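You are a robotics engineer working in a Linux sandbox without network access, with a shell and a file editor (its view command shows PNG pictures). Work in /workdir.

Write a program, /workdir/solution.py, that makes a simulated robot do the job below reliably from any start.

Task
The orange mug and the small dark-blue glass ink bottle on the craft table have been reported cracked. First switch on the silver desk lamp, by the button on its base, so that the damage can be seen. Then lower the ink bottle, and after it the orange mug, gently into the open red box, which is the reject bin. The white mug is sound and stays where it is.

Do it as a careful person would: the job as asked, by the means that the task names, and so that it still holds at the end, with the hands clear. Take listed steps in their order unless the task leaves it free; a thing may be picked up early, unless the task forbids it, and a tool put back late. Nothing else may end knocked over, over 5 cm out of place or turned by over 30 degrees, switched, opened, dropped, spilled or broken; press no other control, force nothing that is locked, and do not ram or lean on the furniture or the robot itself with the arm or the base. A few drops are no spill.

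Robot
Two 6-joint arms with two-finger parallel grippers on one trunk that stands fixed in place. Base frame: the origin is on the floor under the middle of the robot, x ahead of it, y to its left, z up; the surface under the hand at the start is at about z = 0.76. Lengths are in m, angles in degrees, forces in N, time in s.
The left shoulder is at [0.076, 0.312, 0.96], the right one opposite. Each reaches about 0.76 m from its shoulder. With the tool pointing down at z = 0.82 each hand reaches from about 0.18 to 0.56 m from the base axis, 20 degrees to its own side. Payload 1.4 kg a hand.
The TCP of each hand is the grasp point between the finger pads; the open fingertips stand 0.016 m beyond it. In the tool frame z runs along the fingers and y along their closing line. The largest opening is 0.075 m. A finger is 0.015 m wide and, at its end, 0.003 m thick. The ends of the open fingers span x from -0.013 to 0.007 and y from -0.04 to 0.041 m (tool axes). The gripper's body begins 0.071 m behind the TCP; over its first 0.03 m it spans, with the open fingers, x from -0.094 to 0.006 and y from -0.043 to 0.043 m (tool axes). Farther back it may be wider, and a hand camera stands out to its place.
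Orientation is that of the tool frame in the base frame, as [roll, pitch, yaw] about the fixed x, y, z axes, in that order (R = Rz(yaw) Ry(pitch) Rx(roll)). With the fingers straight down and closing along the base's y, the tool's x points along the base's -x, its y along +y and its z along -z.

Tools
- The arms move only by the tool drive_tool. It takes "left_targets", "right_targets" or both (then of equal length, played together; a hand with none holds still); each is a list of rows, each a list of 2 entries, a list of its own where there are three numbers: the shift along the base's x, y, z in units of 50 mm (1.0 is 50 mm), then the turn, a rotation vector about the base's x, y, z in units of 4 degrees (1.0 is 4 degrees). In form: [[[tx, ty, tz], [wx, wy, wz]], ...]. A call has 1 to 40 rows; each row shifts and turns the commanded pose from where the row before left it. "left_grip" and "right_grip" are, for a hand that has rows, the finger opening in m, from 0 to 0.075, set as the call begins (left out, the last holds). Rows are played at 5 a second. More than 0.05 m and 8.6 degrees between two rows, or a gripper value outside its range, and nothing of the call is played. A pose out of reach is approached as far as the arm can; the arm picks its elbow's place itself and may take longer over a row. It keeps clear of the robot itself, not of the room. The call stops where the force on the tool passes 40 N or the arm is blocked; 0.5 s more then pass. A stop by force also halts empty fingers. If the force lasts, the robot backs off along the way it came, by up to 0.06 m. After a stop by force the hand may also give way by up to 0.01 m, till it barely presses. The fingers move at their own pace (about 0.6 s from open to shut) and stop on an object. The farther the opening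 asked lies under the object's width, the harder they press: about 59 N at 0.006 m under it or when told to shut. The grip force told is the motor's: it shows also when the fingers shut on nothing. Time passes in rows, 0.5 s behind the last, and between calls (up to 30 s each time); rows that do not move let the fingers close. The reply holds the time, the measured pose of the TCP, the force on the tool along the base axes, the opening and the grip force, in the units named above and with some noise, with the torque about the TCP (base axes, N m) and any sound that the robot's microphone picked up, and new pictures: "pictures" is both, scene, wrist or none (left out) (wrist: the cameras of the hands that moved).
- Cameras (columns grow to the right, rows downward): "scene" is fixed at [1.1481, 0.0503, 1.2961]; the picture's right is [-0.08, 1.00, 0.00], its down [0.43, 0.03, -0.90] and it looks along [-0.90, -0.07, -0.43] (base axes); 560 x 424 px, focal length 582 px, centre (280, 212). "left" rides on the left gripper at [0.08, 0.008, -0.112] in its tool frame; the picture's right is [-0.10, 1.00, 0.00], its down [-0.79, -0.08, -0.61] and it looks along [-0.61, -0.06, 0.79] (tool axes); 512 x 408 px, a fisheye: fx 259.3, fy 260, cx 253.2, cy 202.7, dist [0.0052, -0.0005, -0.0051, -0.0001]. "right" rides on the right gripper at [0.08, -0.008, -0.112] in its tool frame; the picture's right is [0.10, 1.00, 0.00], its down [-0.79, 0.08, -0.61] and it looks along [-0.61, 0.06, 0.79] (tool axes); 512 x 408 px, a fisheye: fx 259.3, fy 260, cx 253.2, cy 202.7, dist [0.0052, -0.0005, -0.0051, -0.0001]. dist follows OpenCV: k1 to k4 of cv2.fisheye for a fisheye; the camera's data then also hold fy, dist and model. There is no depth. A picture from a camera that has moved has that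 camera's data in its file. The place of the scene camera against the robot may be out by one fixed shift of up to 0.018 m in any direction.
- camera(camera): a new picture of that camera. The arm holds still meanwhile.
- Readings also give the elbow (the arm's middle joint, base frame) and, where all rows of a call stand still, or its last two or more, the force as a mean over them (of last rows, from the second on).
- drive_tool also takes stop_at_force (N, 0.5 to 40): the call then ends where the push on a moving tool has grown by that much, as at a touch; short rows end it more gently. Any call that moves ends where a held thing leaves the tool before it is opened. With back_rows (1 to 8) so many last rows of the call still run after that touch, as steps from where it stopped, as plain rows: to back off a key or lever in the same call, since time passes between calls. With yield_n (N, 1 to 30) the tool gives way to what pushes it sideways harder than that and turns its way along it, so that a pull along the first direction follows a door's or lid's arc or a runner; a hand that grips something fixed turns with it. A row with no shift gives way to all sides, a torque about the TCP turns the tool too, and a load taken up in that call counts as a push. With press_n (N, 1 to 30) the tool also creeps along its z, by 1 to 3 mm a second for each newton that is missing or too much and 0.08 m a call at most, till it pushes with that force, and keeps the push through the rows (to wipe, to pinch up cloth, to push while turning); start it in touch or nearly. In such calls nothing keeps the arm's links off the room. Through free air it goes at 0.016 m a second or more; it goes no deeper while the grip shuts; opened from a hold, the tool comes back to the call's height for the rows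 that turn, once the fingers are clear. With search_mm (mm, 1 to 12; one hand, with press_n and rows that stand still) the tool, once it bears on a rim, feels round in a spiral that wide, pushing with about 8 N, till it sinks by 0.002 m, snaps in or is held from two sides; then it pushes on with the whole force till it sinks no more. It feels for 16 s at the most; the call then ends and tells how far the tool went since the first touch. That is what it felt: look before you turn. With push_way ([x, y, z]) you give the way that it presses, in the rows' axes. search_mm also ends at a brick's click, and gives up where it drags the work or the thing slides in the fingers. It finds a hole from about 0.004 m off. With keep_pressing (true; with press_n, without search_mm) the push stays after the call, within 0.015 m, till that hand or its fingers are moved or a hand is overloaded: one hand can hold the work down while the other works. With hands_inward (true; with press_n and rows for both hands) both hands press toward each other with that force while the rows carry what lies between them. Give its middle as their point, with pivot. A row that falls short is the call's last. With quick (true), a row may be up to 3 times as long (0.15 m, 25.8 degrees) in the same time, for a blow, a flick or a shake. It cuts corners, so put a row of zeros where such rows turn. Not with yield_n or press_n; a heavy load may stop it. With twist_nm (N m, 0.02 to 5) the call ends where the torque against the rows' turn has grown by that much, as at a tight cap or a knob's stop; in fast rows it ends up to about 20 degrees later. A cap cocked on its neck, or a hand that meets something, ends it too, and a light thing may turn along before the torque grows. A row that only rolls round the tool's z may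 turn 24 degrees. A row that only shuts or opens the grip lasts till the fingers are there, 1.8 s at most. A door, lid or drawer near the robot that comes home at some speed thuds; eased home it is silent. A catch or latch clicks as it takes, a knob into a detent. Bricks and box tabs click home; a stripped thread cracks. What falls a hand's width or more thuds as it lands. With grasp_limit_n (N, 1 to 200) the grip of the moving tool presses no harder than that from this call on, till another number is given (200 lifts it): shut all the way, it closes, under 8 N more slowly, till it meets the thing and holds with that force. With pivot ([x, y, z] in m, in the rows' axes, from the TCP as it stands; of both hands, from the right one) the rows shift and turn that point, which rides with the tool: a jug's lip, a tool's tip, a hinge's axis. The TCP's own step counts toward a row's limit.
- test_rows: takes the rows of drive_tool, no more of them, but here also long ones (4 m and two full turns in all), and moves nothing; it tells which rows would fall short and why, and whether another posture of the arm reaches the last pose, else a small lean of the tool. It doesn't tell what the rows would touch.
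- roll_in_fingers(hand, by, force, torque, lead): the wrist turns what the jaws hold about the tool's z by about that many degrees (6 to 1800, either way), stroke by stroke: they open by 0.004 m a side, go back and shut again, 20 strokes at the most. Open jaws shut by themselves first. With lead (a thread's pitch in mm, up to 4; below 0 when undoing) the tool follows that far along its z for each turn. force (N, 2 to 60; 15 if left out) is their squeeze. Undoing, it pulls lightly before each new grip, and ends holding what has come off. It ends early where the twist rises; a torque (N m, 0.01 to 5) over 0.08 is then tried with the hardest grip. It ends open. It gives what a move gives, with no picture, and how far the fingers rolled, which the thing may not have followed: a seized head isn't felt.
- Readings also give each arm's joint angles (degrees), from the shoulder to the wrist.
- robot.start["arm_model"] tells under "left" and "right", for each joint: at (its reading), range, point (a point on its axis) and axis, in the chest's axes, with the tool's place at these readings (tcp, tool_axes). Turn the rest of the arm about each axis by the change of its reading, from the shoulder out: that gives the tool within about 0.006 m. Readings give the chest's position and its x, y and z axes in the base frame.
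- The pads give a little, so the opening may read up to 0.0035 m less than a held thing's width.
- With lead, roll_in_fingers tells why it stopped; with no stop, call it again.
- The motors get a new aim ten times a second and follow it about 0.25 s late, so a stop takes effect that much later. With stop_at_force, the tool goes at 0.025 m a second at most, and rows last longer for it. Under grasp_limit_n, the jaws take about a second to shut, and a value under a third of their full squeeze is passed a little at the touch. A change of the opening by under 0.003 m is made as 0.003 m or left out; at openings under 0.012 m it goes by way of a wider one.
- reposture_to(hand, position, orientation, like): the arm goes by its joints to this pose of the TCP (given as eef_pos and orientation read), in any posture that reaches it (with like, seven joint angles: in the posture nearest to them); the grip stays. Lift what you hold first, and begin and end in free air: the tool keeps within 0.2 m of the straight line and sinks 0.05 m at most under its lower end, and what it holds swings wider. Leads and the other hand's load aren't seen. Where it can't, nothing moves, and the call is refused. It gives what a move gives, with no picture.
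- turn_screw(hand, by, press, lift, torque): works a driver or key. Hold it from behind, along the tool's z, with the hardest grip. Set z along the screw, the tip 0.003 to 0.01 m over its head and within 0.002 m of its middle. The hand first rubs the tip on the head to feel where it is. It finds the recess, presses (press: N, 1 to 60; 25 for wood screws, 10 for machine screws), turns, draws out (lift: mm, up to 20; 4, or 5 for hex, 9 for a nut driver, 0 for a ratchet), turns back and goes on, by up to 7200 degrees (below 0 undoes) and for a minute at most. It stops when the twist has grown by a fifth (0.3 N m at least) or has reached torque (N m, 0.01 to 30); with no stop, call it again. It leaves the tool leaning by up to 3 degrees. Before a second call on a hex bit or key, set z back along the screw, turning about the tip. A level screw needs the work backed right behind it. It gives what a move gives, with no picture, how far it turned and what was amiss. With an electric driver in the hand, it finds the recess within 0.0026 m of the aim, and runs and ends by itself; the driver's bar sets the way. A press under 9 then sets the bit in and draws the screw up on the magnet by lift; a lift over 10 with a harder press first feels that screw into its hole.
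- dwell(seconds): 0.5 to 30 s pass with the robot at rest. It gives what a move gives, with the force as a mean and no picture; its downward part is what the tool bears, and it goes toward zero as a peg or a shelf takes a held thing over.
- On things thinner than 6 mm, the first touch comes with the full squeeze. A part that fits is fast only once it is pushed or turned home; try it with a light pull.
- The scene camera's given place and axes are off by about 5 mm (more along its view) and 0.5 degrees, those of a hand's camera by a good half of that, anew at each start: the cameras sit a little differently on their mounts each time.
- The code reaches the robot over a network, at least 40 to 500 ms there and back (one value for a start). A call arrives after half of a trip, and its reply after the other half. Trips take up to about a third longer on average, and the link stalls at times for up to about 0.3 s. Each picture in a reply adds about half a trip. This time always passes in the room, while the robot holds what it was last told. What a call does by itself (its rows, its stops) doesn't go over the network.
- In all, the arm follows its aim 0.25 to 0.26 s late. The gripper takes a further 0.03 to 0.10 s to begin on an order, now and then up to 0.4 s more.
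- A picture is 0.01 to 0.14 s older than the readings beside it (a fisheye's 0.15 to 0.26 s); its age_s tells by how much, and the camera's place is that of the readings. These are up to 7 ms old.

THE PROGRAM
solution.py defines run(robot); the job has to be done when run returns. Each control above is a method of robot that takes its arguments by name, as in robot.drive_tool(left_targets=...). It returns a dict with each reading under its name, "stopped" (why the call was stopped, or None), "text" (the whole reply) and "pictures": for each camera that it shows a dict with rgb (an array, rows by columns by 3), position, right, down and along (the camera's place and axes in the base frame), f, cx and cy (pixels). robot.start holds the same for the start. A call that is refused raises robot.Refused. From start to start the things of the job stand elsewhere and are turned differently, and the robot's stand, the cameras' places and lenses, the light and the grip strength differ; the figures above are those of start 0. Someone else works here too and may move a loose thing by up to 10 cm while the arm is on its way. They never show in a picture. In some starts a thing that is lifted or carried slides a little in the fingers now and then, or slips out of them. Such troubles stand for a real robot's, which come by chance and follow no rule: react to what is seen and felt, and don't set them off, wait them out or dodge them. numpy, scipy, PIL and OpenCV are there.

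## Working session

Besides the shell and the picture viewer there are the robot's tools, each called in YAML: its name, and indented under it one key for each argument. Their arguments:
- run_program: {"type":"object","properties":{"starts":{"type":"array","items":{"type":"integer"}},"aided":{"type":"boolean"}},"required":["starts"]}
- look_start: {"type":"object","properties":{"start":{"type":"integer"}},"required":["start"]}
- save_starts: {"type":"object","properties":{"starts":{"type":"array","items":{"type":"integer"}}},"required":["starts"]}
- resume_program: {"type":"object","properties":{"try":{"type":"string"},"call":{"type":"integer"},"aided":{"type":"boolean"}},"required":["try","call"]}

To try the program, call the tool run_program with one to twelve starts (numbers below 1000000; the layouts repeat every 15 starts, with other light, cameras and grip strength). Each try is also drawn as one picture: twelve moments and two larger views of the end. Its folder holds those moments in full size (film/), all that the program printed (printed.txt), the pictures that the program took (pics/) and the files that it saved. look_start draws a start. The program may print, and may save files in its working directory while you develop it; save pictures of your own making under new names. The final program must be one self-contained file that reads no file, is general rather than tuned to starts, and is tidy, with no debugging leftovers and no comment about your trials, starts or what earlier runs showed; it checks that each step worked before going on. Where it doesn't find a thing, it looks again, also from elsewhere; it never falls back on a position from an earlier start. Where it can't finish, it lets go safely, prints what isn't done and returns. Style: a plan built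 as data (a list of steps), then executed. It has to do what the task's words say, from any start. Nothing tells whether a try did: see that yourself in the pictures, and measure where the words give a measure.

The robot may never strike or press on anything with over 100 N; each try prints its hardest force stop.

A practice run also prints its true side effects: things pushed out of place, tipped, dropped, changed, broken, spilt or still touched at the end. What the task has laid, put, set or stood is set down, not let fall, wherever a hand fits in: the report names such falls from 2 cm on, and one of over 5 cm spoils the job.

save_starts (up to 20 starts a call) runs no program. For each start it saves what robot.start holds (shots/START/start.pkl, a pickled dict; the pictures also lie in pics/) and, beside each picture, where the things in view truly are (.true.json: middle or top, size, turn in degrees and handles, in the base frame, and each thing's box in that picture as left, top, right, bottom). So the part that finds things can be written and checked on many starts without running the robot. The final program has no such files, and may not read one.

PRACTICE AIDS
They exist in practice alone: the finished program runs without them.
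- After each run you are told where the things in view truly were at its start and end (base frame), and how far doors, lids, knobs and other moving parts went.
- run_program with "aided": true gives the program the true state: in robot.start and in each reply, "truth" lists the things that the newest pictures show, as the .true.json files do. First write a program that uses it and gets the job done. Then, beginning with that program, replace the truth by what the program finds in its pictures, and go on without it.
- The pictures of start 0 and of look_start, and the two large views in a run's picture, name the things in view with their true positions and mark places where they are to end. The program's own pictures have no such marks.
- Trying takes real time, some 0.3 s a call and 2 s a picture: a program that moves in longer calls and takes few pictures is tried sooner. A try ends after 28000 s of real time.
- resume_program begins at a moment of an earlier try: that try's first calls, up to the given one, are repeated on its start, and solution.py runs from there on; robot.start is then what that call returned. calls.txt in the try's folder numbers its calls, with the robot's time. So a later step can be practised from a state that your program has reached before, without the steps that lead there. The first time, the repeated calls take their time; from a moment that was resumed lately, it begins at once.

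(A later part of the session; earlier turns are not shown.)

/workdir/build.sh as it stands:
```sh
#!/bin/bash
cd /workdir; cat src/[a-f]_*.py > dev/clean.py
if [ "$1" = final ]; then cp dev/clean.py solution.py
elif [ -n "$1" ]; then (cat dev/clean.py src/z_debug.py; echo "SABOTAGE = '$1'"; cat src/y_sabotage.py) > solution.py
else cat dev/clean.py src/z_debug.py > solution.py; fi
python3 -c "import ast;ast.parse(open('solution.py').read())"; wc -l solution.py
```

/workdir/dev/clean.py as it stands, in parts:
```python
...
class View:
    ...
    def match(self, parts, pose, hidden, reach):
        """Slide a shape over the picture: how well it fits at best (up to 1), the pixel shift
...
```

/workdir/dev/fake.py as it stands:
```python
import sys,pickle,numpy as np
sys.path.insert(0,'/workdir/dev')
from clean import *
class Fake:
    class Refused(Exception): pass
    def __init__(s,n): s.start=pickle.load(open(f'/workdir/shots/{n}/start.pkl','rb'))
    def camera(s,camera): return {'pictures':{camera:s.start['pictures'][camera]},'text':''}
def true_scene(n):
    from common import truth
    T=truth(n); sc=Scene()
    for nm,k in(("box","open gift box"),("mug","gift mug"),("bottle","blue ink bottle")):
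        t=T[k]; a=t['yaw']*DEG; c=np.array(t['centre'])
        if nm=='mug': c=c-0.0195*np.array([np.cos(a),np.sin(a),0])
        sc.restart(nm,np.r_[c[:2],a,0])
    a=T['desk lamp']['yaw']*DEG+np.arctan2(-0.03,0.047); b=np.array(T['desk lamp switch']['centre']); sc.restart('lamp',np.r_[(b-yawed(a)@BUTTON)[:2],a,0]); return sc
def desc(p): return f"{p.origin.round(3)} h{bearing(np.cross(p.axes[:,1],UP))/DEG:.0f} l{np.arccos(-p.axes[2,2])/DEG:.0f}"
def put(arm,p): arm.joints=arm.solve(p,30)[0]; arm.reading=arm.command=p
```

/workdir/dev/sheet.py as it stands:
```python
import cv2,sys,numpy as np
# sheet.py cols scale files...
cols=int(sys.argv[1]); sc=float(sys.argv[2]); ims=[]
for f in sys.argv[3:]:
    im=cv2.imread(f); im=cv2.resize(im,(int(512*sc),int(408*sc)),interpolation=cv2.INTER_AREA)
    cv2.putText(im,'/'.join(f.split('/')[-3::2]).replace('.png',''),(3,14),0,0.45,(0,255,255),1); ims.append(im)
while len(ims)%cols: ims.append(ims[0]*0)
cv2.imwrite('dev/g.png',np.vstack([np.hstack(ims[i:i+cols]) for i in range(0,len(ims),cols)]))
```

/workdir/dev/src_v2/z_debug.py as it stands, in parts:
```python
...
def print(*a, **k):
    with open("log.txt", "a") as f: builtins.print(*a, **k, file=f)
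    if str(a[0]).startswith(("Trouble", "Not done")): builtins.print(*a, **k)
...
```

```bash
cd /workdir/dev; OMP_NUM_THREADS=1 python3 t_moved.py '014*' '021*'; OMP_NUM_THREADS=1 python3 t_all.py v8l v8 '013*' '014*' '012_start9' '019*' '021*' -l; cd ..; ./build.sh "drop mug"
```

```text
time 0.23
box 230 lost 24 wrong>6mm 22 >15mm 11 | others wrong>6 3 others lost 1 | hand>8mm 23 hand>2deg 2
mug 79 lost 0 wrong>6mm 4 >15mm 0 | others wrong>6 1 others lost 1 | hand>8mm 0 hand>2deg 0
bottle 43 lost 0 wrong>6mm 0 >15mm 0 | others wrong>6 0 others lost 0 | hand>8mm 0 hand>2deg 0
lamp 54 lost 0 wrong>6mm 1 >15mm 0 | others wrong>6 0 others lost 0 | hand>8mm 0 hand>2deg 0
12_9:014 +mug | 12_9:035 +bottle | 12_9:039 +bottle | 12_9:042 +bottle | 12_9:046 +bottle | 12_9:048 +bottle | 12_9:052 +bottle | 12_9:054 +bottle | 12_9:058 +bottle | 13_101:004 +mug | 13_104:004 +mug | 13_9:014 +mug | 14_200:030 +mug | 14_204:014 +mug | 14_206:004 +mug | 14_209:004 +mug box~[1. 3. 0. 0.] bottle~[ 1.  3. -9.  0.] | 19_310:004 +mug | 19_312:042 +mug | 21_315:032 +mug | 
 19 of 937
1510 solution.py
```

run_program:
  starts: [317,318,319,320,321,322]
  aided: true

```text
start 317: the program ran to its end; ended at 174 s after 100 calls; force stops 0; side effects: none; picture: runs/022_start317/film.png
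truly, at the start (base frame, m): desk lamp switch middle [0.353, 0.127, 0.782], slid to -0.0 (shut 0.0, open 0.002); blue ink bottle middle [0.32, -0.04, 0.794], turned -90.0 degrees; open gift box middle [0.314, -0.239, 0.8], turned -53.0 degrees; gift mug middle [0.459, -0.02, 0.805], turned 0.0 degrees; lid middle [0.32, -0.04, 0.823], turned -90.0 degrees; transfer mug middle [0.399, -0.44, 0.805], turned 0.0 degrees; roll of washi tape middle [0.55, -0.28, 0.767], turned -90.0 degrees; marker pen middle [0.54, -0.14, 0.769], turned -82.0 degrees; roll of washi tape middle [0.55, -0.38, 0.767], turned -90.0 degrees; roll of washi tape middle [0.58, -0.33, 0.767], turned -90.0 degrees; desk lamp middle [0.4, 0.199, 0.988], turned 180.0 degrees; pencil middle [0.585, -0.14, 0.764], turned -95.0 degrees; glue stick middle [0.56, -0.02, 0.808], turned -90.0 degrees; pulp coaster middle [0.57, 0.5, 0.761], turned -90.0 degrees
truly, at the end (base frame, m): desk lamp switch middle [0.353, 0.127, 0.782], slid to -0.0 (shut 0.0, open 0.002); blue ink bottle middle [0.295, -0.277, 0.798], turned -68.0 degrees; open gift box middle [0.314, -0.239, 0.8], turned -53.0 degrees; gift mug middle [0.335, -0.208, 0.79], turned -43.0 degrees; lid middle [0.295, -0.277, 0.827], turned -68.0 degrees; desk lamp middle [0.4, 0.199, 0.988], turned 180.0 degrees; transfer mug middle [0.399, -0.44, 0.805], turned 0.0 degrees; pulp coaster middle [0.57, 0.5, 0.761], turned -90.0 degrees; invitation box middle [0.6, 0.32, 0.766], turned -91.0 degrees; marker pen middle [0.54, -0.14, 0.769], turned -82.0 degrees; roll of washi tape middle [0.55, -0.28, 0.767], turned -90.0 degrees; glue stick middle [0.56, -0.02, 0.808], turned -90.0 degrees
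truly, parts that move: desk lamp switch slides from 0 (shut) to 2 (open) mm: -0 at the start, -0 to 0.6 on the way, -0 at the end
Trouble (lower the orange mug into the red box): the mug slipped out of the fingers

start 318: the program ran to its end; ended at 218 s after 113 calls; force stops 0; side effects: none; picture: runs/022_start318/film.png
truly, at the start (base frame, m): desk lamp switch middle [0.403, 0.227, 0.782], slid to -0.0 (shut 0.0, open 0.002); blue ink bottle middle [0.37, 0.06, 0.794], turned -90.0 degrees; open gift box middle [0.354, -0.178, 0.8], turned -7.0 degrees; gift mug middle [0.488, 0.023, 0.805], turned 89.0 degrees; transfer mug middle [0.449, -0.34, 0.805], turned 0.0 degrees; roll of washi tape middle [0.6, -0.28, 0.767], turned -90.0 degrees; lid middle [0.37, 0.06, 0.823], turned -90.0 degrees; desk lamp middle [0.45, 0.299, 0.988], turned -180.0 degrees; roll of washi tape middle [0.6, -0.18, 0.767], turned -90.0 degrees; roll of washi tape middle [0.63, -0.23, 0.767], turned -90.0 degrees; memo pad middle [0.64, -0.4, 0.764], turned -91.0 degrees; marker pen middle [0.59, -0.04, 0.769], turned -82.0 degrees; memo pad middle [0.65, -0.51, 0.764], turned -94.0 degrees; pencil middle [0.635, -0.04, 0.764], turned -95.0 degrees; glue stick middle [0.61, 0.08, 0.808], turned -90.0 degrees; wooden gift tag middle [0.78, -0.37, 0.762], turned -90.0 degrees
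truly, at the end (base frame, m): desk lamp switch middle [0.403, 0.227, 0.782], slid to -0.0 (shut 0.0, open 0.002); blue ink bottle middle [0.391, -0.197, 0.798], turned -148.0 degrees; open gift box middle [0.354, -0.178, 0.8], turned -7.0 degrees; gift mug middle [0.324, -0.161, 0.79], turned 82.0 degrees; desk lamp middle [0.45, 0.299, 0.988], turned -180.0 degrees; lid middle [0.391, -0.197, 0.827], turned -148.0 degrees; transfer mug middle [0.449, -0.34, 0.805], turned 0.0 degrees; invitation box middle [0.65, 0.42, 0.766], turned -91.0 degrees
truly, parts that move: desk lamp switch slides from 0 (shut) to 2 (open) mm: -0 at the start, -0 to 0.8 on the way, -0 at the end
Trouble (lower the orange mug into the red box): the mug slipped out of the fingers
Trouble (lower the orange mug into the red box): the box is not where it was
Trouble (lower the orange mug into the red box): the box is not where it was

start 319: the program ran to its end; ended at 148 s after 87 calls; force stops 0; side effects: gift mug was dropped, not set down; gift mug was let fall 8 cm into its place; picture: runs/022_start319/film.png
truly, at the start (base frame, m): desk lamp switch middle [0.453, 0.227, 0.782], slid to -0.0 (shut 0.0, open 0.002); blue ink bottle middle [0.42, 0.06, 0.794], turned -90.0 degrees; open gift box middle [0.455, -0.15, 0.8], turned 43.0 degrees; gift mug middle [0.559, 0.08, 0.805], turned 0.0 degrees; lid middle [0.42, 0.06, 0.823], turned -90.0 degrees; desk lamp middle [0.5, 0.299, 0.988], turned -180.0 degrees; transfer mug middle [0.499, -0.34, 0.805], turned 0.0 degrees
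truly, at the end (base frame, m): desk lamp switch middle [0.453, 0.227, 0.782], slid to -0.0 (shut 0.0, open 0.002); blue ink bottle middle [0.416, -0.169, 0.798], turned -82.0 degrees; open gift box middle [0.454, -0.151, 0.8], turned 43.0 degrees; gift mug middle [0.572, -0.035, 0.787], turned 21.0 degrees; lid middle [0.416, -0.169, 0.827], turned -82.0 degrees; desk lamp middle [0.5, 0.299, 0.988], turned -180.0 degrees; transfer mug middle [0.499, -0.34, 0.805], turned 0.0 degrees
truly, parts that move: desk lamp switch slides from 0 (shut) to 2 (open) mm: -0 at the start, -0 to 0.4 on the way, -0 at the end
Trouble (lower the orange mug into the red box): the mug slipped out of the fingers
Trouble (lower the orange mug into the red box): the hand cannot get at the mug
Trouble (lower the orange mug into the red box): the hand cannot get at the mug
Trouble (lower the orange mug into the red box): the hand cannot get at the mug
Trouble (lower the orange mug into the red box): the hand cannot get at the mug
Trouble (lower the orange mug into the red box): the hand cannot get at the mug
Trouble (lower the orange mug into the red box): the hand cannot get at the mug
Not done: lower the orange mug into the red box; take the right hand clear

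start 320: the program ran to its end; ended at 209 s after 113 calls; force stops 0; side effects: gift box open is still touched; gift mug was dropped, not set down; gift mug was let fall 8 cm into its place; picture: runs/022_start320/film.png
truly, at the start (base frame, m): desk lamp switch middle [0.353, 0.127, 0.782], slid to -0.0 (shut 0.0, open 0.002); blue ink bottle middle [0.32, -0.04, 0.794], turned -90.0 degrees; open gift box middle [0.304, -0.175, 0.8], turned 3.0 degrees; gift mug middle [0.459, -0.02, 0.805], turned 0.0 degrees; lid middle [0.32, -0.04, 0.823], turned -90.0 degrees; transfer mug middle [0.399, -0.44, 0.805], turned 0.0 degrees; marker pen middle [0.54, -0.14, 0.769], turned -82.0 degrees; desk lamp middle [0.4, 0.199, 0.988], turned 180.0 degrees; roll of washi tape middle [0.55, -0.28, 0.767], turned -90.0 degrees; glue stick middle [0.56, -0.02, 0.808], turned -90.0 degrees; pencil middle [0.585, -0.14, 0.764], turned -95.0 degrees; roll of washi tape middle [0.55, -0.38, 0.767], turned -90.0 degrees; roll of washi tape middle [0.58, -0.33, 0.767], turned -90.0 degrees; pulp coaster middle [0.57, 0.5, 0.761], turned -90.0 degrees
truly, at the end (base frame, m): desk lamp switch middle [0.353, 0.127, 0.782], slid to -0.0 (shut 0.0, open 0.002); blue ink bottle middle [0.294, -0.219, 0.798], turned -78.0 degrees; open gift box middle [0.304, -0.175, 0.8], turned 3.0 degrees; gift mug middle [0.333, -0.051, 0.812], turned -75.0 degrees; lid middle [0.294, -0.219, 0.827], turned -78.0 degrees; desk lamp middle [0.4, 0.199, 0.988], turned 180.0 degrees; glue stick middle [0.56, -0.02, 0.808], turned -90.0 degrees; marker pen middle [0.54, -0.14, 0.769], turned -82.0 degrees; pencil middle [0.585, -0.14, 0.764], turned -95.0 degrees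; roll of washi tape middle [0.55, -0.28, 0.767], turned -90.0 degrees; invitation box middle [0.585, 0.15, 0.766], turned -93.0 degrees; roll of washi tape middle [0.58, -0.33, 0.767], turned -90.0 degrees; pulp coaster middle [0.57, 0.5, 0.761], turned -90.0 degrees; leather coaster middle [0.7, 0.02, 0.762], turned -90.0 degrees; leather coaster middle [0.705, -0.095, 0.762], turned -90.0 degrees; transfer mug middle [0.399, -0.44, 0.805], turned 0.0 degrees
truly, parts that move: desk lamp switch slides from 0 (shut) to 2 (open) mm: -0 at the start, -0 to 1.4 on the way, -0 at the end
Trouble (lower the orange mug into the red box): the mug slipped out of the fingers
Trouble (lower the orange mug into the red box): there is no room for the hand at the mug
Trouble (lower the orange mug into the red box): there is no room for the hand at the mug
Trouble (lower the orange mug into the red box): there is no room for the hand at the mug
Trouble (lower the orange mug into the red box): there is no room for the hand at the mug
Trouble (lower the orange mug into the red box): there is no room for the hand at the mug
Trouble (lower the orange mug into the red box): there is no room for the hand at the mug
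Not done: lower the orange mug into the red box; take the right hand clear

start 321: the program ran to its end; ended at 232 s after 133 calls; force stops 0; side effects: desk lamp is still touched; picture: runs/022_start321/film.png
truly, at the start (base frame, m): desk lamp switch middle [0.453, 0.127, 0.782], slid to -0.0 (shut 0.0, open 0.002); blue ink bottle middle [0.42, -0.04, 0.794], turned -90.0 degrees; open gift box middle [0.482, -0.229, 0.8], turned 112.0 degrees; gift mug middle [0.559, -0.02, 0.805], turned 0.0 degrees; lid middle [0.42, -0.04, 0.823], turned -90.0 degrees; desk lamp middle [0.5, 0.199, 0.988], turned 180.0 degrees; transfer mug middle [0.499, -0.44, 0.805], turned 0.0 degrees; marker pen middle [0.64, -0.14, 0.769], turned -82.0 degrees
truly, at the end (base frame, m): desk lamp switch middle [0.453, 0.127, 0.782], slid to -0.0 (shut 0.0, open 0.002); blue ink bottle middle [0.516, -0.222, 0.798], turned -102.0 degrees; open gift box middle [0.482, -0.229, 0.8], turned 112.0 degrees; gift mug middle [0.526, -0.021, 0.792], turned -42.0 degrees; desk lamp middle [0.5, 0.199, 0.988], turned -180.0 degrees; glue stick middle [0.66, -0.02, 0.808], turned -90.0 degrees; lid middle [0.516, -0.222, 0.827], turned -102.0 degrees; marker pen middle [0.64, -0.14, 0.769], turned -82.0 degrees; pencil middle [0.685, -0.14, 0.764], turned -95.0 degrees; invitation box middle [0.685, 0.15, 0.766], turned -93.0 degrees; leather coaster middle [0.8, 0.02, 0.762], turned -90.0 degrees; roll of washi tape middle [0.65, -0.28, 0.767], turned -90.0 degrees; leather coaster middle [0.805, -0.095, 0.762], turned -90.0 degrees; leather coaster middle [0.8, -0.21, 0.762], turned -90.0 degrees; roll of washi tape middle [0.68, -0.33, 0.767], turned -90.0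 degrees; invitation box middle [0.7, 0.32, 0.766], turned -91.0 degrees
truly, parts that move: desk lamp switch slides from 0 (shut) to 2 (open) mm: -0 at the start, -0 to 1.8 on the way, -0 at the end
Trouble (lower the orange mug into the red box): the mug slipped out of the fingers
Trouble (lower the orange mug into the red box): there is no room for the hand at the mug
Trouble (lower the orange mug into the red box): there is no room for the hand at the mug
Trouble (lower the orange mug into the red box): there is no room for the hand at the mug
Trouble (lower the orange mug into the red box): there is no room for the hand at the mug
Trouble (lower the orange mug into the red box): there is no room for the hand at the box
Trouble (lower the orange mug into the red box): there is no room for the hand at the box
Not done: lower the orange mug into the red box; take the right hand clear

start 322: the program ran to its end; ended at 203 s after 103 calls; force stops 0; side effects: none; picture: runs/022_start322/film.png
truly, at the start (base frame, m): desk lamp switch middle [0.503, 0.177, 0.782], slid to -0.0 (shut 0.0, open 0.002); blue ink bottle middle [0.47, 0.01, 0.794], turned -90.0 degrees; open gift box middle [0.466, -0.188, 0.8], turned -125.0 degrees; gift mug middle [0.609, 0.03, 0.805], turned 0.0 degrees; desk lamp middle [0.55, 0.249, 0.988], turned 180.0 degrees; lid middle [0.47, 0.01, 0.823], turned -90.0 degrees
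truly, at the end (base frame, m): desk lamp switch middle [0.503, 0.177, 0.782], slid to -0.0 (shut 0.0, open 0.002); blue ink bottle middle [0.431, -0.213, 0.798], turned -69.0 degrees; open gift box middle [0.466, -0.188, 0.8], turned -125.0 degrees; gift mug middle [0.496, -0.155, 0.809], turned -10.0 degrees; lid middle [0.431, -0.213, 0.827], turned -69.0 degrees; desk lamp middle [0.55, 0.249, 0.988], turned 180.0 degrees; transfer mug middle [0.549, -0.39, 0.805], turned 0.0 degrees
truly, parts that move: desk lamp switch slides from 0 (shut) to 2 (open) mm: -0 at the start, -0 to 1.4 on the way, -0 at the end
Trouble (lower the orange mug into the red box): the mug slipped out of the fingers
```

```bash
cd /workdir; for s in 319 320 321; do echo == $s; sed -n '/SABOTAGE/,$p' runs/022_start$s/log.txt | grep -v "^#[0-9]* t=" | cut -c1-190 | head -34; done; python3 dev/sheet.py 3 0.9 $(for s in 317 318 319 320 321 322; do ls runs/022_start$s/film/* | tail -1; done); ls runs/022_start319/film
```

```text
== 319
SABOTAGE drop mug tilt [-2. -4.  0.] height 0.078
Trouble (lower the orange mug into the red box): the mug slipped out of the fingers
#71   LOOK r err [-1.2 -1.   3.2] [ 1. -4.  2.] bottle(9,-4,0) box(9,-3,0) TRULYMOVED mug [  32. -115.] 21deg 0.4s
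#73   LOOK r err [-1.7 -0.9  3.5] [ 2. -6.  2.] bottle(10,-4,0) box(9,-3,1) mug(-3,-6,-85)TILT89.0LIES[569. -41. -64.] 0.5s
      plan [ 0.572 -0.047  0.799] heading 116 lean 26 room -6389 0.0s
      plan [ 0.572 -0.047  0.799] heading 116 lean 26 room -6389 0.0s
Trouble (lower the orange mug into the red box): the hand cannot get at the mug
#75   LOOK r err [-1.3 -0.8  3.7] [ 2. -5.  3.] bottle(10,-4,0) box(9,-3,1) mug(-3,-5,-85)TILT89.0LIES[569. -40. -64.] 0.4s
      plan [ 0.567 -0.035  0.801] heading -64 lean 10 room -6284 0.0s
      plan [ 0.567 -0.035  0.801] heading -64 lean 10 room -6284 0.0s
Trouble (lower the orange mug into the red box): the hand cannot get at the mug
#77   LOOK r err [-1.2 -0.7  3.7] [ 2. -5.  3.] bottle(10,-4,0) box(9,-3,1) 0.4s
#79   LOOK r err [-1.5 -0.8  3.9] [ 2. -7.  2.] bottle(10,-4,0) box(9,-3,1) mug(-3,-5,-85)TILT89.0LIES[569. -40. -64.] 0.5s
      plan [ 0.572 -0.046  0.799] heading 116 lean 30 room -6456 0.0s
      plan [ 0.572 -0.046  0.799] heading 116 lean 30 room -6456 0.0s
Trouble (lower the orange mug into the red box): the hand cannot get at the mug
#81   LOOK r err [-1.3 -0.8  4. ] [ 2. -6.  4.] bottle(10,-4,-0) box(9,-3,1) mug(-3,-4,-85)TILT89.0LIES[569. -39. -64.] 0.5s
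      plan [ 0.567 -0.035  0.801] heading -64 lean 10 room -6326 0.0s
      plan [ 0.567 -0.035  0.801] heading -64 lean 10 room -6326 0.0s
Trouble (lower the orange mug into the red box): the hand cannot get at the mug
#83   LOOK r err [-1.2 -0.7  4. ] [ 2. -7.  4.] bottle(10,-4,0) box(9,-3,1) 0.4s
#85   LOOK r err [-1.6 -0.8  4. ] [ 1. -7.  2.] bottle(10,-4,-0) box(9,-3,1) mug(-3,-4,-85)TILT89.0LIES[569. -39. -64.] 0.6s
      plan [ 0.572 -0.046  0.799] heading 116 lean 30 room -6488 0.0s
      plan [ 0.572 -0.046  0.799] heading 116 lean 30 room -6488 0.0s
Trouble (lower the orange mug into the red box): the hand cannot get at the mug
#87   LOOK r err [-1.3 -0.7  4.1] [ 2. -6.  4.] bottle(10,-4,-0) box(9,-3,1) mug(-3,-4,-85)TILT89.0LIES[569. -39. -64.] 0.5s
      plan [ 0.567 -0.034  0.801] heading -64 lean 10 room -6283 0.0s
      plan [ 0.567 -0.034  0.801] heading -64 lean 10 room -6283 0.0s
Trouble (lower the orange mug into the red box): the hand cannot get at the mug
Not done: lower the orange mug into the red box; take the right hand clear
== 320
SABOTAGE drop mug tilt [-2.  6.  0.] height 0.085
Trouble (lower the orange mug into the red box): the mug slipped out of the fingers
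#74   LOOK r err [-2.2  1.9 -3.9] [  9. -12.   1.] bottle(8,-4,-0) box(5,-4,1) mug(0,1,-97)TILT89.0LIES[333. -50. 188.] TRULYMOVED mug [-106.  -31.] -75deg 0.5s
      plan [ 0.328 -0.05   0.801] heading 8 lean 10 room -2 0.0s
      plan [ 0.328 -0.05   0.801] heading 8 lean 10 room -2 0.0s
#76   LOOK r err [-3.4  1.3 -3.4] [ 10. -13.  -2.] bottle(8,-5,0) box(5,-4,2) mug(0,2,-95)TILT89.0LIES[333. -49. 190.] 0.9s
      plan [ 0.328 -0.05   0.801] heading 10 lean 10 room -2 0.0s
#78   LOOK r err [-3.6  1.  -3.5] [  9. -12.  -3.] bottle(8,-4,-0) box(5,-4,1) mug(1,1,-94)TILT89.0LIES[334. -50. 191.] 1.0s
      plan [ 0.329 -0.051  0.801] heading 11 lean 10 room -2 0.0s
Trouble (lower the orange mug into the red box): there is no room for the hand at the mug
#81   LOOK r err [-3.   1.2 -3.1] [ 5. -9. -0.] bottle(8,-4,-0) box(5,-4,2) mug(1,1,-94)TILT89.0LIES[334. -50. 191.] 0.6s
      plan [ 0.328 -0.051  0.801] heading 11 lean 10 room -2 0.0s
      plan [ 0.328 -0.051  0.801] heading 11 lean 10 room -2 0.0s
#83   LOOK r err [-3.4  1.  -2.8] [  9. -14.  -2.] bottle(9,-5,-0) box(5,-3,2) mug(-0,1,-93)TILT89.0LIES[333. -50. 192.] 0.9s
      plan [ 0.327 -0.051  0.801] heading 12 lean 14 room -2 0.0s
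#85   LOOK r err [-3.3  0.9 -2.9] [  8. -14.  -4.] bottle(9,-4,0) box(5,-4,2) mug(-0,1,-93)TILT89.0LIES[333. -50. 192.] 0.9s
      plan [ 0.327 -0.051  0.801] heading 12 lean 10 room -2 0.0s
Trouble (lower the orange mug into the red box): there is no room for the hand at the mug
#88   LOOK r err [-3.   1.1 -2.4] [  5. -10.  -0.] bottle(9,-4,-0) box(5,-4,2) mug(-1,1,-93)TILT89.0LIES[332. -50. 192.] 0.5s
      plan [ 0.327 -0.051  0.801] heading 12 lean 10 room -2 0.0s
      plan [ 0.327 -0.051  0.801] heading 12 lean 10 room -2 0.0s
#90   LOOK r err [-3.4  0.9 -2.2] [  8. -14.  -3.] bottle(9,-5,0) box(6,-3,3) mug(-1,1,-93)TILT89.0LIES[332. -50. 192.] 0.9s
      plan [ 0.326 -0.051  0.801] heading 12 lean 14 room -2 0.0s
#92   LOOK r err [-3.3  0.8 -2.3] [  7. -13.  -4.] bottle(8,-4,0) box(6,-4,3) mug(-1,1,-93)TILT89.0LIES[332. -50. 192.] 0.9s
      plan [ 0.327 -0.051  0.801] heading 12 lean 10 room -2 0.0s
Trouble (lower the orange mug into the red box): there is no room for the hand at the mug
#95   LOOK r err [-3.   0.9 -2. ] [  5. -11.  -1.] bottle(8,-4,0) box(6,-4,3) mug(-1,1,-92)TILT89.0LIES[332. -50. 193.] 0.7s
      plan [ 0.326 -0.051  0.801] heading 13 lean 10 room -2 0.0s
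      plan [ 0.326 -0.051  0.801] heading 13 lean 10 room -2 0.0s
#97   LOOK r err [-3.5  0.9 -1.9] [  7. -14.  -3.] bottle(9,-5,0) box(6,-3,3) mug(-2,1,-92)TILT89.0LIES[331. -50. 193.] 0.7s
      plan [ 0.326 -0.051  0.801] heading 13 lean 10 room -2 0.0s
#99   LOOK r err [-3.6  0.7 -1.9] [  7. -13.  -4.] bottle(9,-4,0) box(6,-4,3) mug(-2,1,-92)TILT89.0LIES[331. -50. 193.] 1.0s
      plan [ 0.326 -0.051  0.801] heading 13 lean 10 room -2 0.0s
Trouble (lower the orange mug into the red box): there is no room for the hand at the mug
== 321
SABOTAGE drop mug tilt [-8.  3.  0.] height 0.101
Trouble (lower the orange mug into the red box): the mug slipped out of the fingers
#69   LOOK r err [ 0.6 -2.5  0.9] [ 8. -3. -6.] bottle(70,2,0) box(77,14,-1) TRULYMOVED mug [-9.  0.] -37deg 0.7s
#71   LOOK r err [-0.7 -2.6  0.9] [ 7. -2.  0.] bottle(11,-23,0) box(10,-24,1) mug(-3,-13,-100)TILT78.0LIES[528. -33. 223.] 0.6s
      plan [ 0.522 -0.039  0.798] heading 43 lean 38 room 7 0.0s
      plan [ 0.522 -0.039  0.798] heading 43 lean 38 room 7 0.0s
#73   LOOK r err [-0.4 -1.6  2.8] [  6. -10.   6.] box(11,-20,3) mug(-2,-5,-99)TILT78.0LIES[529. -25. 224.] 0.5s
      plan [ 0.523 -0.031  0.798] heading 44 lean 38 room -0 0.0s
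#75   LOOK r err [-0.4 -1.6  2.9] [  4. -12.   4.] mug(-2,-5,-100)TILT78.0LIES[529. -25. 223.] 0.4s
      plan [ 0.523 -0.03   0.798] heading 43 lean 38 room -0 0.0s
Trouble (lower the orange mug into the red box): there is no room for the hand at the mug
#78   LOOK r err [ 0.7 -2.9  2.8] [  6. -11.   9.] bottle(14,-18,0) box(12,-19,3) mug(-1,-4,-100)TILT78.0LIES[530. -24. 223.] 0.7s
      plan [ 0.524 -0.03   0.798] heading 43 lean 38 room -1 0.0s
      plan [ 0.524 -0.03   0.798] heading 43 lean 38 room -1 0.0s
#80   LOOK r err [ 0.7 -2.4  3.4] [  5. -12.   6.] box(11,-19,3) mug(-0,-4,-100)TILT78.0LIES[531. -24. 223.] 0.5s
      plan [ 0.525 -0.03   0.798] heading 43 lean 38 room -0 0.0s
#82   LOOK r err [ 0.7 -2.4  3.4] [  4. -12.   4.] mug(-0,-4,-100)TILT78.0LIES[531. -24. 223.] 0.5s
      plan [ 0.525 -0.03   0.798] heading 43 lean 38 room -0 0.0s
Trouble (lower the orange mug into the red box): there is no room for the hand at the mug
#85   LOOK r err [ 1.1 -3.3  3. ] [  4. -15.   7.] bottle(13,-19,0) box(11,-19,3) mug(-0,-5,-100)TILT78.0LIES[531. -25. 222.] 0.7s
      plan [ 0.525 -0.03   0.798] heading 42 lean 38 room -0 0.0s
      plan [ 0.525 -0.03   0.798] heading 42 lean 38 room -0 0.0s
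#87   LOOK r err [ 0.9 -2.8  3.2] [  4. -12.   6.] box(11,-19,3) mug(0,-5,-100)TILT78.0LIES[531. -25. 222.] 0.4s
      plan [ 0.526 -0.03   0.798] heading 42 lean 38 room 0 0.0s
#89   LOOK r err [ 0.8 -2.9  3.3] [  4. -11.   3.] mug(1,-5,-100)TILT78.0LIES[532. -25. 222.] 0.4s
      plan [ 0.526 -0.03   0.798] heading 42 lean 38 room 0 0.0s
Trouble (lower the orange mug into the red box): there is no room for the hand at the mug
#93   LOOK r err [ 1.2 -3.5  2.8] [  2. -14.   6.] bottle(12,-19,-0) box(11,-19,2) mug(0,-4,-100)TILT78.0LIES[531. -25. 222.] 0.6s
      plan [ 0.525 -0.03   0.798] heading 42 lean 38 room 0 0.0s
      plan [ 0.525 -0.03   0.798] heading 42 lean 38 room 0 0.0s
#95   LOOK r err [ 1. -3.  3.] [  4. -12.   5.] box(10,-20,3) mug(1,-4,-100)TILT78.0LIES[532. -25. 222.] 0.5s
      plan [ 0.526 -0.03   0.798] heading 42 lean 38 room 1 0.0s
#98   LOOK r err [ 0.9 -2.8  3. ] [  5. -10.   3.] mug(1,-4,-100)TILT78.0LIES[532. -25. 222.] 0.5s
      plan [ 0.526 -0.031  0.798] heading 42 lean 38 room 1 0.0s
00_0s.png
01_13s.png
02_24s.png
03_43s.png
04_58s.png
05_70s.png
06_79s.png
07_88s.png
08_102s.png
09_123s.png
10_139s.png
11_148s.png
```

View /workdir/dev/g.png

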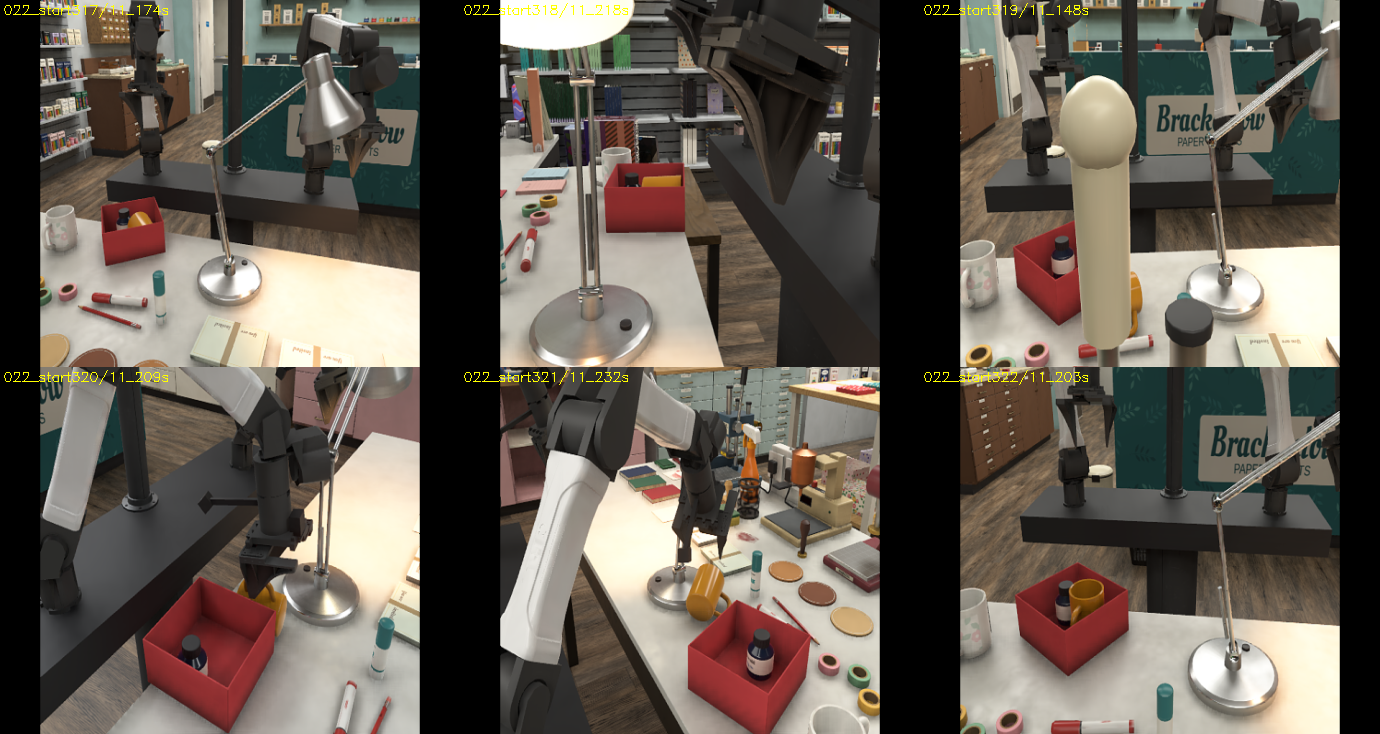

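```bash
cd /workdir; sed -n '/^#98 /,$p' runs/022_start321/log.txt | cut -c1-230 | head -60; echo ======; sed -n '/SABOTAGE/,$p' runs/022_start318/log.txt | grep -v "^#[0-9]* t=" | cut -c1-190; grep -l TRULYMOVED runs/*/log.txt | wc -l; cat dev/t_plan2.py
```

```text
#98   LOOK r err [ 0.9 -2.8  3. ] [  5. -10.   3.] mug(1,-4,-100)TILT78.0LIES[532. -25. 222.] 0.5s
      plan [ 0.526 -0.031  0.798] heading 42 lean 38 room 1 0.0s
Trouble (lower the orange mug into the red box): there is no room for the hand at the mug
#99 t=168.4 r move<rise<look_from at [ 0.524 -0.035  0.899] off [ -2.8  -4.4 -10.9] 1.6deg gap 0.0749 sq 0.1 F [-0.5, -0.7, -2.9] q3 72 sag [ 0.  -0.7  0.4]  
#100 t=173.2 r move<travel<look_from at [ 0.232 -0.192  1.054] off [ 1.7 -2.4  3.9] 1.2deg gap 0.0749 sq 0.1 F [1.8, -2.3, -0.9] q3 116 sag [-0.1 -0.9  0.3]  
#101 t=176.4 r move<travel<look_from at [ 0.232 -0.191  1.051] off [ 1.9 -0.9  0.9] 0.7deg gap 0.0749 sq 0.0 F [-1.3, -0.9, -2.1] q3 99 sag [ 0.1 -0.8  0.4]  
#102   LOOK r err [ 1.3 -3.5  2.9] [  2. -14.   6.] bottle(12,-19,-0) box(10,-20,2) mug(1,-5,-100)TILT79.0LIES[532. -26. 222.] 0.6s
      plan [ 0.526 -0.031  0.798] heading 42 lean 38 room 1 0.0s
      plan [ 0.526 -0.031  0.798] heading 42 lean 38 room 1 0.0s
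#103 t=180.9 r move<travel<home_in at [ 0.492 -0.05   0.899] off [0.7 1.1 0.7] 0.6deg gap 0.0749 sq 0.1 F [-4.1, -0.9, -0.8] q3 87 sag [-0.  -0.7  0.3]  
#104   LOOK r err [ 0.9 -3.1  3.1] [  4. -12.   5.] box(10,-20,3) mug(1,-4,-100)TILT79.0LIES[532. -25. 222.] 0.6s
      plan [ 0.526 -0.031  0.798] heading 42 lean 38 room 1 0.0s
#105 t=184.0 r move<settle<home_in at [ 0.528 -0.029  0.855] off [1.6 1.5 2.7] 0.1deg gap 0.0749 sq 0.2 F [-5.2, -3.2, 0.3] q3 78 sag [ 0.  -0.8  0.5]  
#106   LOOK r err [ 0.9 -2.9  3.1] [  5. -11.   4.] mug(1,-5,-100)TILT79.0LIES[532. -26. 222.] 0.5s
      plan [ 0.526 -0.031  0.798] heading 42 lean 38 room 1 0.0s
#107 t=186.4 r move<descend<_descend at [ 0.528 -0.029  0.827] off [1.  0.2 1.3] 0.2deg gap 0.0749 sq 0.0 F [-0.5, 0.4, 1.5] q3 81 sag [-0.  -0.6  0.4]  
#108 t=188.2 r move<descend<_descend at [ 0.526 -0.03   0.799] off [-0.1  0.9  0.7] 0.3deg gap 0.0749 sq 0.0 F [-0.7, -0.3, 1.7] q3 84 sag [-0.  -0.5  0.3]  
#109   LOOK r err [ 0.8 -2.7  3.1] [  4. -11.   5.] mug(0,-4,-98)TILT80.0LIES[532. -26. 222.] 0.6s
#110 t=190.9 r grip<_g<take at [ 0.526 -0.03   0.8  ]  gap 0.0697 sq 56.5 F [-0.2, 0.4, 2.1] q3 84 sag [ 0.  -0.5  0.4]  
#111 t=194.7 r move<rise<lift at [ 0.517 -0.037  0.891] off [ -8.7  -6.3 -19.5] 3.6deg gap 0.0697 sq 56.4 F [-0.1, 0.1, -5.2] q3 73 sag [ 0.  -0.5  0.4] foot 87.2 
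#112 t=196.3 r move<rise<lift at [ 0.516 -0.037  0.908] off [-0.9 -0.1 -2.4] 0.3deg gap 0.0697 sq 56.5 F [-0.4, 0.6, -5.2] q3 70 sag [-1.3 -1.2 -1. ] foot 104.1 
#113   LOOK r err [ 0.9 -2.6  2.9] [  3. -13.   4.] box(10,-20,3) HELD mug [30. 25. 61.] tilt 99/83.0 in tool [-45.   1.  25.] 0.1s
      plan [ 0.441 -0.255  0.801] heading 25 lean 25 room 1 0.4s
#114 t=200.9 r move<travel<home_in at [ 0.411 -0.259  0.926] off [-0.4 -0.5  4.9] 0.6deg gap 0.0697 sq 56.6 F [3.6, 1.1, -2.3] q3 110 sag [-1.4 -1.3 -0.9] foot 127.8 
#115   LOOK r err [ 0.7 -3.7  2.5] [  7. -19.   9.] box(9,-20,2) HELD mug [45. 14. 57.] tilt 91/92.0 in tool [-45.   1.  25.] 0.2s
      plan [ 0.441 -0.255  0.801] heading 24 lean 25 room 1 0.4s
#116 t=203.8 r move<settle<home_in at [ 0.443 -0.252  0.9  ] off [2.6 3.  4. ] 1.2deg gap 0.0697 sq 56.4 F [-4.9, -1.0, -3.0] q3 107 sag [-1.  -1.2 -1.1] foot 101.5 
#117 t=205.2 r move<settle<home_in at [ 0.443 -0.254  0.901] off [2.6 0.2 4.1] 0.5deg gap 0.0697 sq 56.5 F [-3.8, 0.3, -3.7] q3 106 sag [-0.9 -1.3 -0.9] foot 102.0 
#118 t=206.6 r move<settle<home_in at [ 0.444 -0.255  0.898] off [ 3.6 -0.7  1.8] 0.8deg gap 0.0697 sq 56.4 F [0.1, 0.6, -1.8] q3 107 sag [-0.9 -1.3 -1. ] foot 99.5 
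#119   LOOK r err [ 0.7 -4.   2.5] [  6. -19.   9.] box(9,-20,2) HELD mug [44. 14. 58.] tilt 91/92.0 in tool [-45.   1.  24.] 0.2s
      plan [ 0.441 -0.255  0.801] heading 24 lean 25 room 0 0.4s
Trouble (lower the orange mug into the red box): there is no room for the hand at the box
#120   LOOK r err [ 0.7 -4.   2.5] [  6. -19.   8.] box(9,-20,2) HELD mug [44. 14. 58.] tilt 91/92.0 in tool [-45.   1.  24.] 0.2s
      plan [ 0.441 -0.255  0.801] heading 24 lean 25 room 0 0.4s
#121 t=209.9 r move<travel<home_in at [ 0.412 -0.257  0.922] off [0.6 1.7 0.6] 0.4deg gap 0.0697 sq 57.0 F [3.0, 0.3, -2.5] q3 109 sag [-0.8 -1.2 -0.8] foot 123.7 
#122   LOOK r err [ 0.6 -4.   2.3] [  6. -20.   8.] box(9,-20,2) HELD mug [44. 14. 57.] tilt 90/94.0 in tool [-45.   2.  24.] 0.2s
      plan [ 0.441 -0.254  0.801] heading 24 lean 25 room 0 0.4s
#123 t=212.7 r move<settle<home_in at [ 0.444 -0.254  0.898] off [2.5 0.7 1.9] 0.9deg gap 0.0697 sq 56.0 F [-4.7, -0.7, -2.7] q3 106 sag [-0.9 -1.2 -0.9] foot 99.7 
#124   LOOK r err [ 0.6 -4.   2.3] [  6. -20.   8.] box(9,-20,2) HELD mug [44. 14. 57.] tilt 91/93.0 in tool [-45.   1.  24.] 0.2s
      plan [ 0.441 -0.255  0.801] heading 24 lean 25 room 0 0.4s
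Trouble (lower the orange mug into the red box): there is no room for the hand at the box
Not done: lower the orange mug into the red box; take the right hand clear
#125 t=217.4 r move<travel<let_go at [ 0.522 -0.035  0.898] off [-3.5 -4.8 -0.3] 1.5deg gap 0.0695 sq 56.5 F [-6.0, -5.1, -2.4] q3 72 sag [-0.8 -1.2 -0.7] foot 92.5 
#126 t=220.2 r move<let_go<run at [ 0.52  -0.035  0.824] off [-2.7  0.6 -1.2] 0.5deg gap 0.0695 sq 56.2 F [-0.6, -0.3, -0.5] q3 80 sag [-0.8 -1.  -1.2] foot 19.1 
#127 t=222.4 r move<set_down<let_go at [ 0.52  -0.034  0.808] off [0.5 0.8 2.9] 0.5deg gap 0.0695 sq 55.8 F [-0.2, -0.2, 0.9] q3 82 sag [-0.8 -1.  -1.3] foot 2.6 
#128 t=224.3 r push<set_down<let_go at [ 0.519 -0.035  0.806]  gap 0.0695 sq 55.6 F [0.9, -0.1, 3.6] q3 82 sag [ 0.  -0.5  0.4] foot 1.0 
#129 t=226.1 r push<set_down<let_go at [ 0.52  -0.035  0.806]  gap 0.0695 sq 55.4 F [-1.1, -1.3, 0.7] q3 82 sag [ 0.  -0.5  0.4] foot 1.3 
      TRUE before release box [ 482. -229.  760.] tilt 0.0 mug [526. -20. 748.] tilt 80.0 bottle [ 516. -222.  764.] tilt 0.0
#131 t=228.2 r grip<_g<set_down at [ 0.52  -0.035  0.806]  gap 0.0751 sq 0.0 F [-0.1, -0.6, 0.3] q3 82 sag [ 0.  -0.5  0.4]  
      TRUE after box [ 482. -229.  760.] tilt 0.0 mug [526. -21. 747.] tilt 78.0 bottle [ 516. -222.  764.] tilt 0.0
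#133 t=231.7 r move<rise<set_down at [ 0.515 -0.04   0.9  ] off [ -4.8  -5.1 -10.1] 2.2deg gap 0.0749 sq 0.0 F [-1.2, -1.2, -3.1] q3 71 sag [ 0.  -0.5  0.4]  
======
SABOTAGE drop mug tilt [-5.  1.  0.] height 0.083
Trouble (lower the orange mug into the red box): the mug slipped out of the fingers
#68   LOOK r err [-5.2 -0.7  2.6] [ 5. -5.  3.] bottle(6,3,0) box(5,3,-0) mug(7,-11,-93)TILT89.0LIES[378.  -2.  10.] TRULYMOVED mug [-117.    5.] 14deg 0.7s
      plan [ 0.373 -0.003  0.801] heading 10 lean 10 room 27 0.0s
      plan [ 0.373 -0.003  0.801] heading 10 lean 10 room 27 0.0s
#70   LOOK r err [-5.2 -1.5  3.1] [ 9. -3.  1.] bottle(6,3,0) box(5,4,0) mug(6,-12,-90)TILT89.0LIES[377.  -3.  13.] 1.0s
      plan [ 0.372 -0.004  0.801] heading 13 lean 10 room 25 0.0s
#74   LOOK r err [-5.3 -2.   3.1] [ 8. -3.  0.] bottle(6,3,0) box(5,4,-0) mug(6,-12,-89)TILT89.0LIES[377.  -3.  14.] 0.8s
      plan [ 0.372 -0.005  0.801] heading 14 lean 10 room 25 0.0s
#77   LOOK r err [-5.1 -1.7  3. ] [ 8. -1.  1.] box(5,4,-0) mug(6,-13,-88)TILT89.0LIES[377.  -4.  15.] 0.6s
#80   LOOK r err [-5.2 -1.8  3.1] [ 9. -2. -1.] bottle(6,3,-0) box(5,4,-0) HELD mug [-35. -26.  52.] tilt 90/88.0 in tool [42. -3.  3.] 0.5s
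      plan [ 0.315 -0.159  0.806] heading -7 lean 8 room 1 0.4s
#82   LOOK r err [-5.2 -1.8  3.1] [ 9. -2. -1.] HELD mug [-43.  -9.  52.] tilt 91/86.0 in tool [42. -3.  1.] 0.4s
Trouble (lower the orange mug into the red box): the box is not where it was
#83   LOOK r err [-5.2 -1.8  3.1] [ 9. -2. -1.] HELD mug [-43.  -8.  52.] tilt 91/86.0 in tool [42. -3.  1.] 0.4s
#85   LOOK r err [-5.2 -1.8  3.1] [ 9. -2. -1.] HELD mug [-41. -16.  46.] tilt 84/93.0 in tool [42. -3.  2.] 0.2s
#87   LOOK r err [-5.6 -1.7  2.5] [ 4. -4.  1.] bottle(6,4,0) box(5,4,1) HELD mug [-41. -27.  40.] tilt 73/103.0 in tool [42. -3.  3.] 0.5s
      plan [ 0.315 -0.16   0.806] heading -6 lean 8 room 1 0.4s
#89   LOOK r err [-5.6 -1.7  2.5] [ 4. -4.  1.] HELD mug [-47. -12.  53.] tilt 90/86.0 in tool [42. -3.  2.] 0.4s
Trouble (lower the orange mug into the red box): the box is not where it was
#90   LOOK r err [-5.6 -1.7  2.5] [ 4. -4.  1.] HELD mug [-47. -12.  53.] tilt 91/86.0 in tool [42. -3.  2.] 0.4s
#92   LOOK r err [-5.6 -1.7  2.5] [ 4. -4.  1.] HELD mug [-46. -17.  47.] tilt 84/93.0 in tool [42. -3.  2.] 0.2s
#94   LOOK r err [-5.7 -2.   2.4] [ 3. -4.  1.] bottle(6,4,0) box(5,4,1) HELD mug [-42. -28.  39.] tilt 74/104.0 in tool [42. -3.  2.] 0.5s
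      plan [ 0.315 -0.16   0.806] heading -6 lean 9 room 1 0.4s
#96   LOOK r err [-5.5 -1.3  3.2] [ 3. -2.  2.] box(5,4,0) HELD mug [-48. -11.  52.] tilt 90/87.0 in tool [42. -3.  2.] 0.3s
      plan [ 0.313 -0.174  0.806] heading -7 lean 9 room 1 0.4s
#99   LOOK r err [-5.3 -0.6  3.2] [ 5. -1.  2.] box(5,4,-0) HELD mug [-47.  -9.  54.] tilt 91/87.0 in tool [42. -3.  1.] 0.2s
      plan [ 0.313 -0.173  0.805] heading -7 lean 10 room 1 0.4s
#103   LOOK r err [-5.  -0.1  3.3] [ 7. -3.  3.] box(5,4,0) 0.2s
      TRUE before release box [ 354. -178.  760.] tilt 0.0 mug [ 324. -161.  747.] tilt 88.0 bottle [ 391. -197.  764.] tilt 0.0
      TRUE after box [ 354. -178.  760.] tilt 0.0 mug [ 324. -161.  745.] tilt 89.0 bottle [ 391. -197.  764.] tilt 0.0
#112   LOOK r err [-5.  -0.1  3.1] [ 5. -4.  2.] bottle(6,4,-0) box(4,4,0) mug(-0,-14,-87)TILT89.0LIES[ 324. -175.   -5.] 0.8s
Done: lower the orange mug into the red box
Done: take the right hand clear
25
from fake import *
import time
R=[]
for n in [0,1,2,3,4,5,6,7,23,9,10,11,12,13,14]:
  out=[]
  for yaw in (0,60,120,180,240,300):
    f=Fake(n); j=Job(f); sc=true_scene(n); t0=time.time()
    sc.restart('bottle',np.r_[sc.place('bottle')[:2]+[-0.01,0],yaw*DEG,1])
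    a=j.right; put(a,Pose(tool_axes(.2,.4),np.array([.33,-.08,1.03]))); r=[]
    for nm in('bottle','mug'):
        g=choose_grip(sc,a,nm)[0]; p,room=choose_grasp(sc,a,nm,g); put(a,p); r.append(room)
        a.held,a.hold,a.gap=nm,p.inverse()@sc.pose(nm),{'bottle':.051 if g.gaps[0]<.06 else .069,'mug':.011}[nm]; sc.known.discard(nm)
        p,room=choose_spot(sc,a); put(a,p); r.append(room)
        q=p@a.hold; sc.restart(nm,np.r_[q.point(UP*HEIGHTS[nm]/2)[:2],bearing(q.axes[:,2]),1]); a.held=None
    out.append('%d/%d/%d'%(r[0]*1000,r[1]*1000,r[3]*1000)); R.append(r)
  print(n,'  '.join(out))
R=np.array(R)*1000; print(np.percentile(R,[0,10,25,50],axis=0).round(0))
```

```bash
cd /workdir; grep -o "TRULYMOVED [a-z]* \[[^]]*\] [-0-9]*deg" runs/*/log.txt | python3 -c "
import sys,re,numpy as np
for l in sys.stdin:
    m=re.match(r'runs/(\S+)/log.txt:TRULYMOVED (\w+) \[(.*)\] (\S+)',l); v=np.array(m[3].split(),float)
    if np.linalg.norm(v)>12: print(m[1],m[2],v,m[4],end=' | ')
"; echo; ls runs | wc -l; ls runs | cut -c1-3 | uniq -c | tr '\n' ' '; cat dev/fake.py
```

```text
016_start300 bottle [-34. -33.] 6deg | 016_start301 bottle [-44. 324.] 60deg | 016_start303 bottle [-25. -20.] 4deg | 016_start303 box [12. -7.] -4deg | 016_start304 bottle [-22. -19.] 122deg | 016_start305 bottle [-24.  10.] 22deg | 019_start306 bottle [ 43. -32.] -14deg | 019_start307 bottle [ 38. -29.] -6deg | 019_start309 bottle [-15. -52.] 83deg | 019_start310 bottle [ 42. -24.] -11deg | 019_start311 bottle [ 19. -45.] 24deg | 019_start311 bottle [  5. -37.] 67deg | 019_start312 bottle [-35. -62.] 3deg | 021_start309 bottle [ 34. -32.] 4deg | 021_start311 bottle [  5. -15.] 12deg | 021_start313 bottle [-7. 27.] 27deg | 021_start314 bottle [-20.  36.] 8deg | 021_start315 bottle [ 13. -33.] 34deg |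 021_start316 bottle [ 32. -35.] 5deg | 022_start317 mug [  -3. -118.] -29deg | 022_start318 mug [-117.    5.] 14deg | 022_start319 mug [  32. -115.] 21deg | 022_start320 mug [-106.  -31.] -75deg | 022_start322 mug [-52. -14.] 2deg | 
80
      1 003       1 004       1 005       2 006       2 007       2 008       1 009       2 010       4 011      12 012      12 013      12 014       1 015       6 016       1 017       1 018       6 019       1 020       6 021       6 022 import sys,pickle,numpy as np
sys.path.insert(0,'/workdir/dev')
from clean import *
class Fake:
    class Refused(Exception): pass
    def __init__(s,n): s.start=pickle.load(open(f'/workdir/shots/{n}/start.pkl','rb'))
    def camera(s,camera): return {'pictures':{camera:s.start['pictures'][camera]},'text':''}
def true_scene(n):
    from common import truth
    T=truth(n); sc=Scene()
    for nm,k in(("box","open gift box"),("mug","gift mug"),("bottle","blue ink bottle")):
        t=T[k]; a=t['yaw']*DEG; c=np.array(t['centre'])
        if nm=='mug': c=c-0.0195*np.array([np.cos(a),np.sin(a),0])
        sc.restart(nm,np.r_[c[:2],a,0])
    a=T['desk lamp']['yaw']*DEG+np.arctan2(-0.03,0.047); b=np.array(T['desk lamp switch']['centre']); sc.restart('lamp',np.r_[(b-yawed(a)@BUTTON)[:2],a,0]); return sc
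def desc(p): return f"{p.origin.round(3)} h{bearing(np.cross(p.axes[:,1],UP))/DEG:.0f} l{np.arccos(-p.axes[2,2])/DEG:.0f}"
def put(arm,p): arm.joints=arm.solve(p,30)[0]; arm.reading=arm.command=p
```

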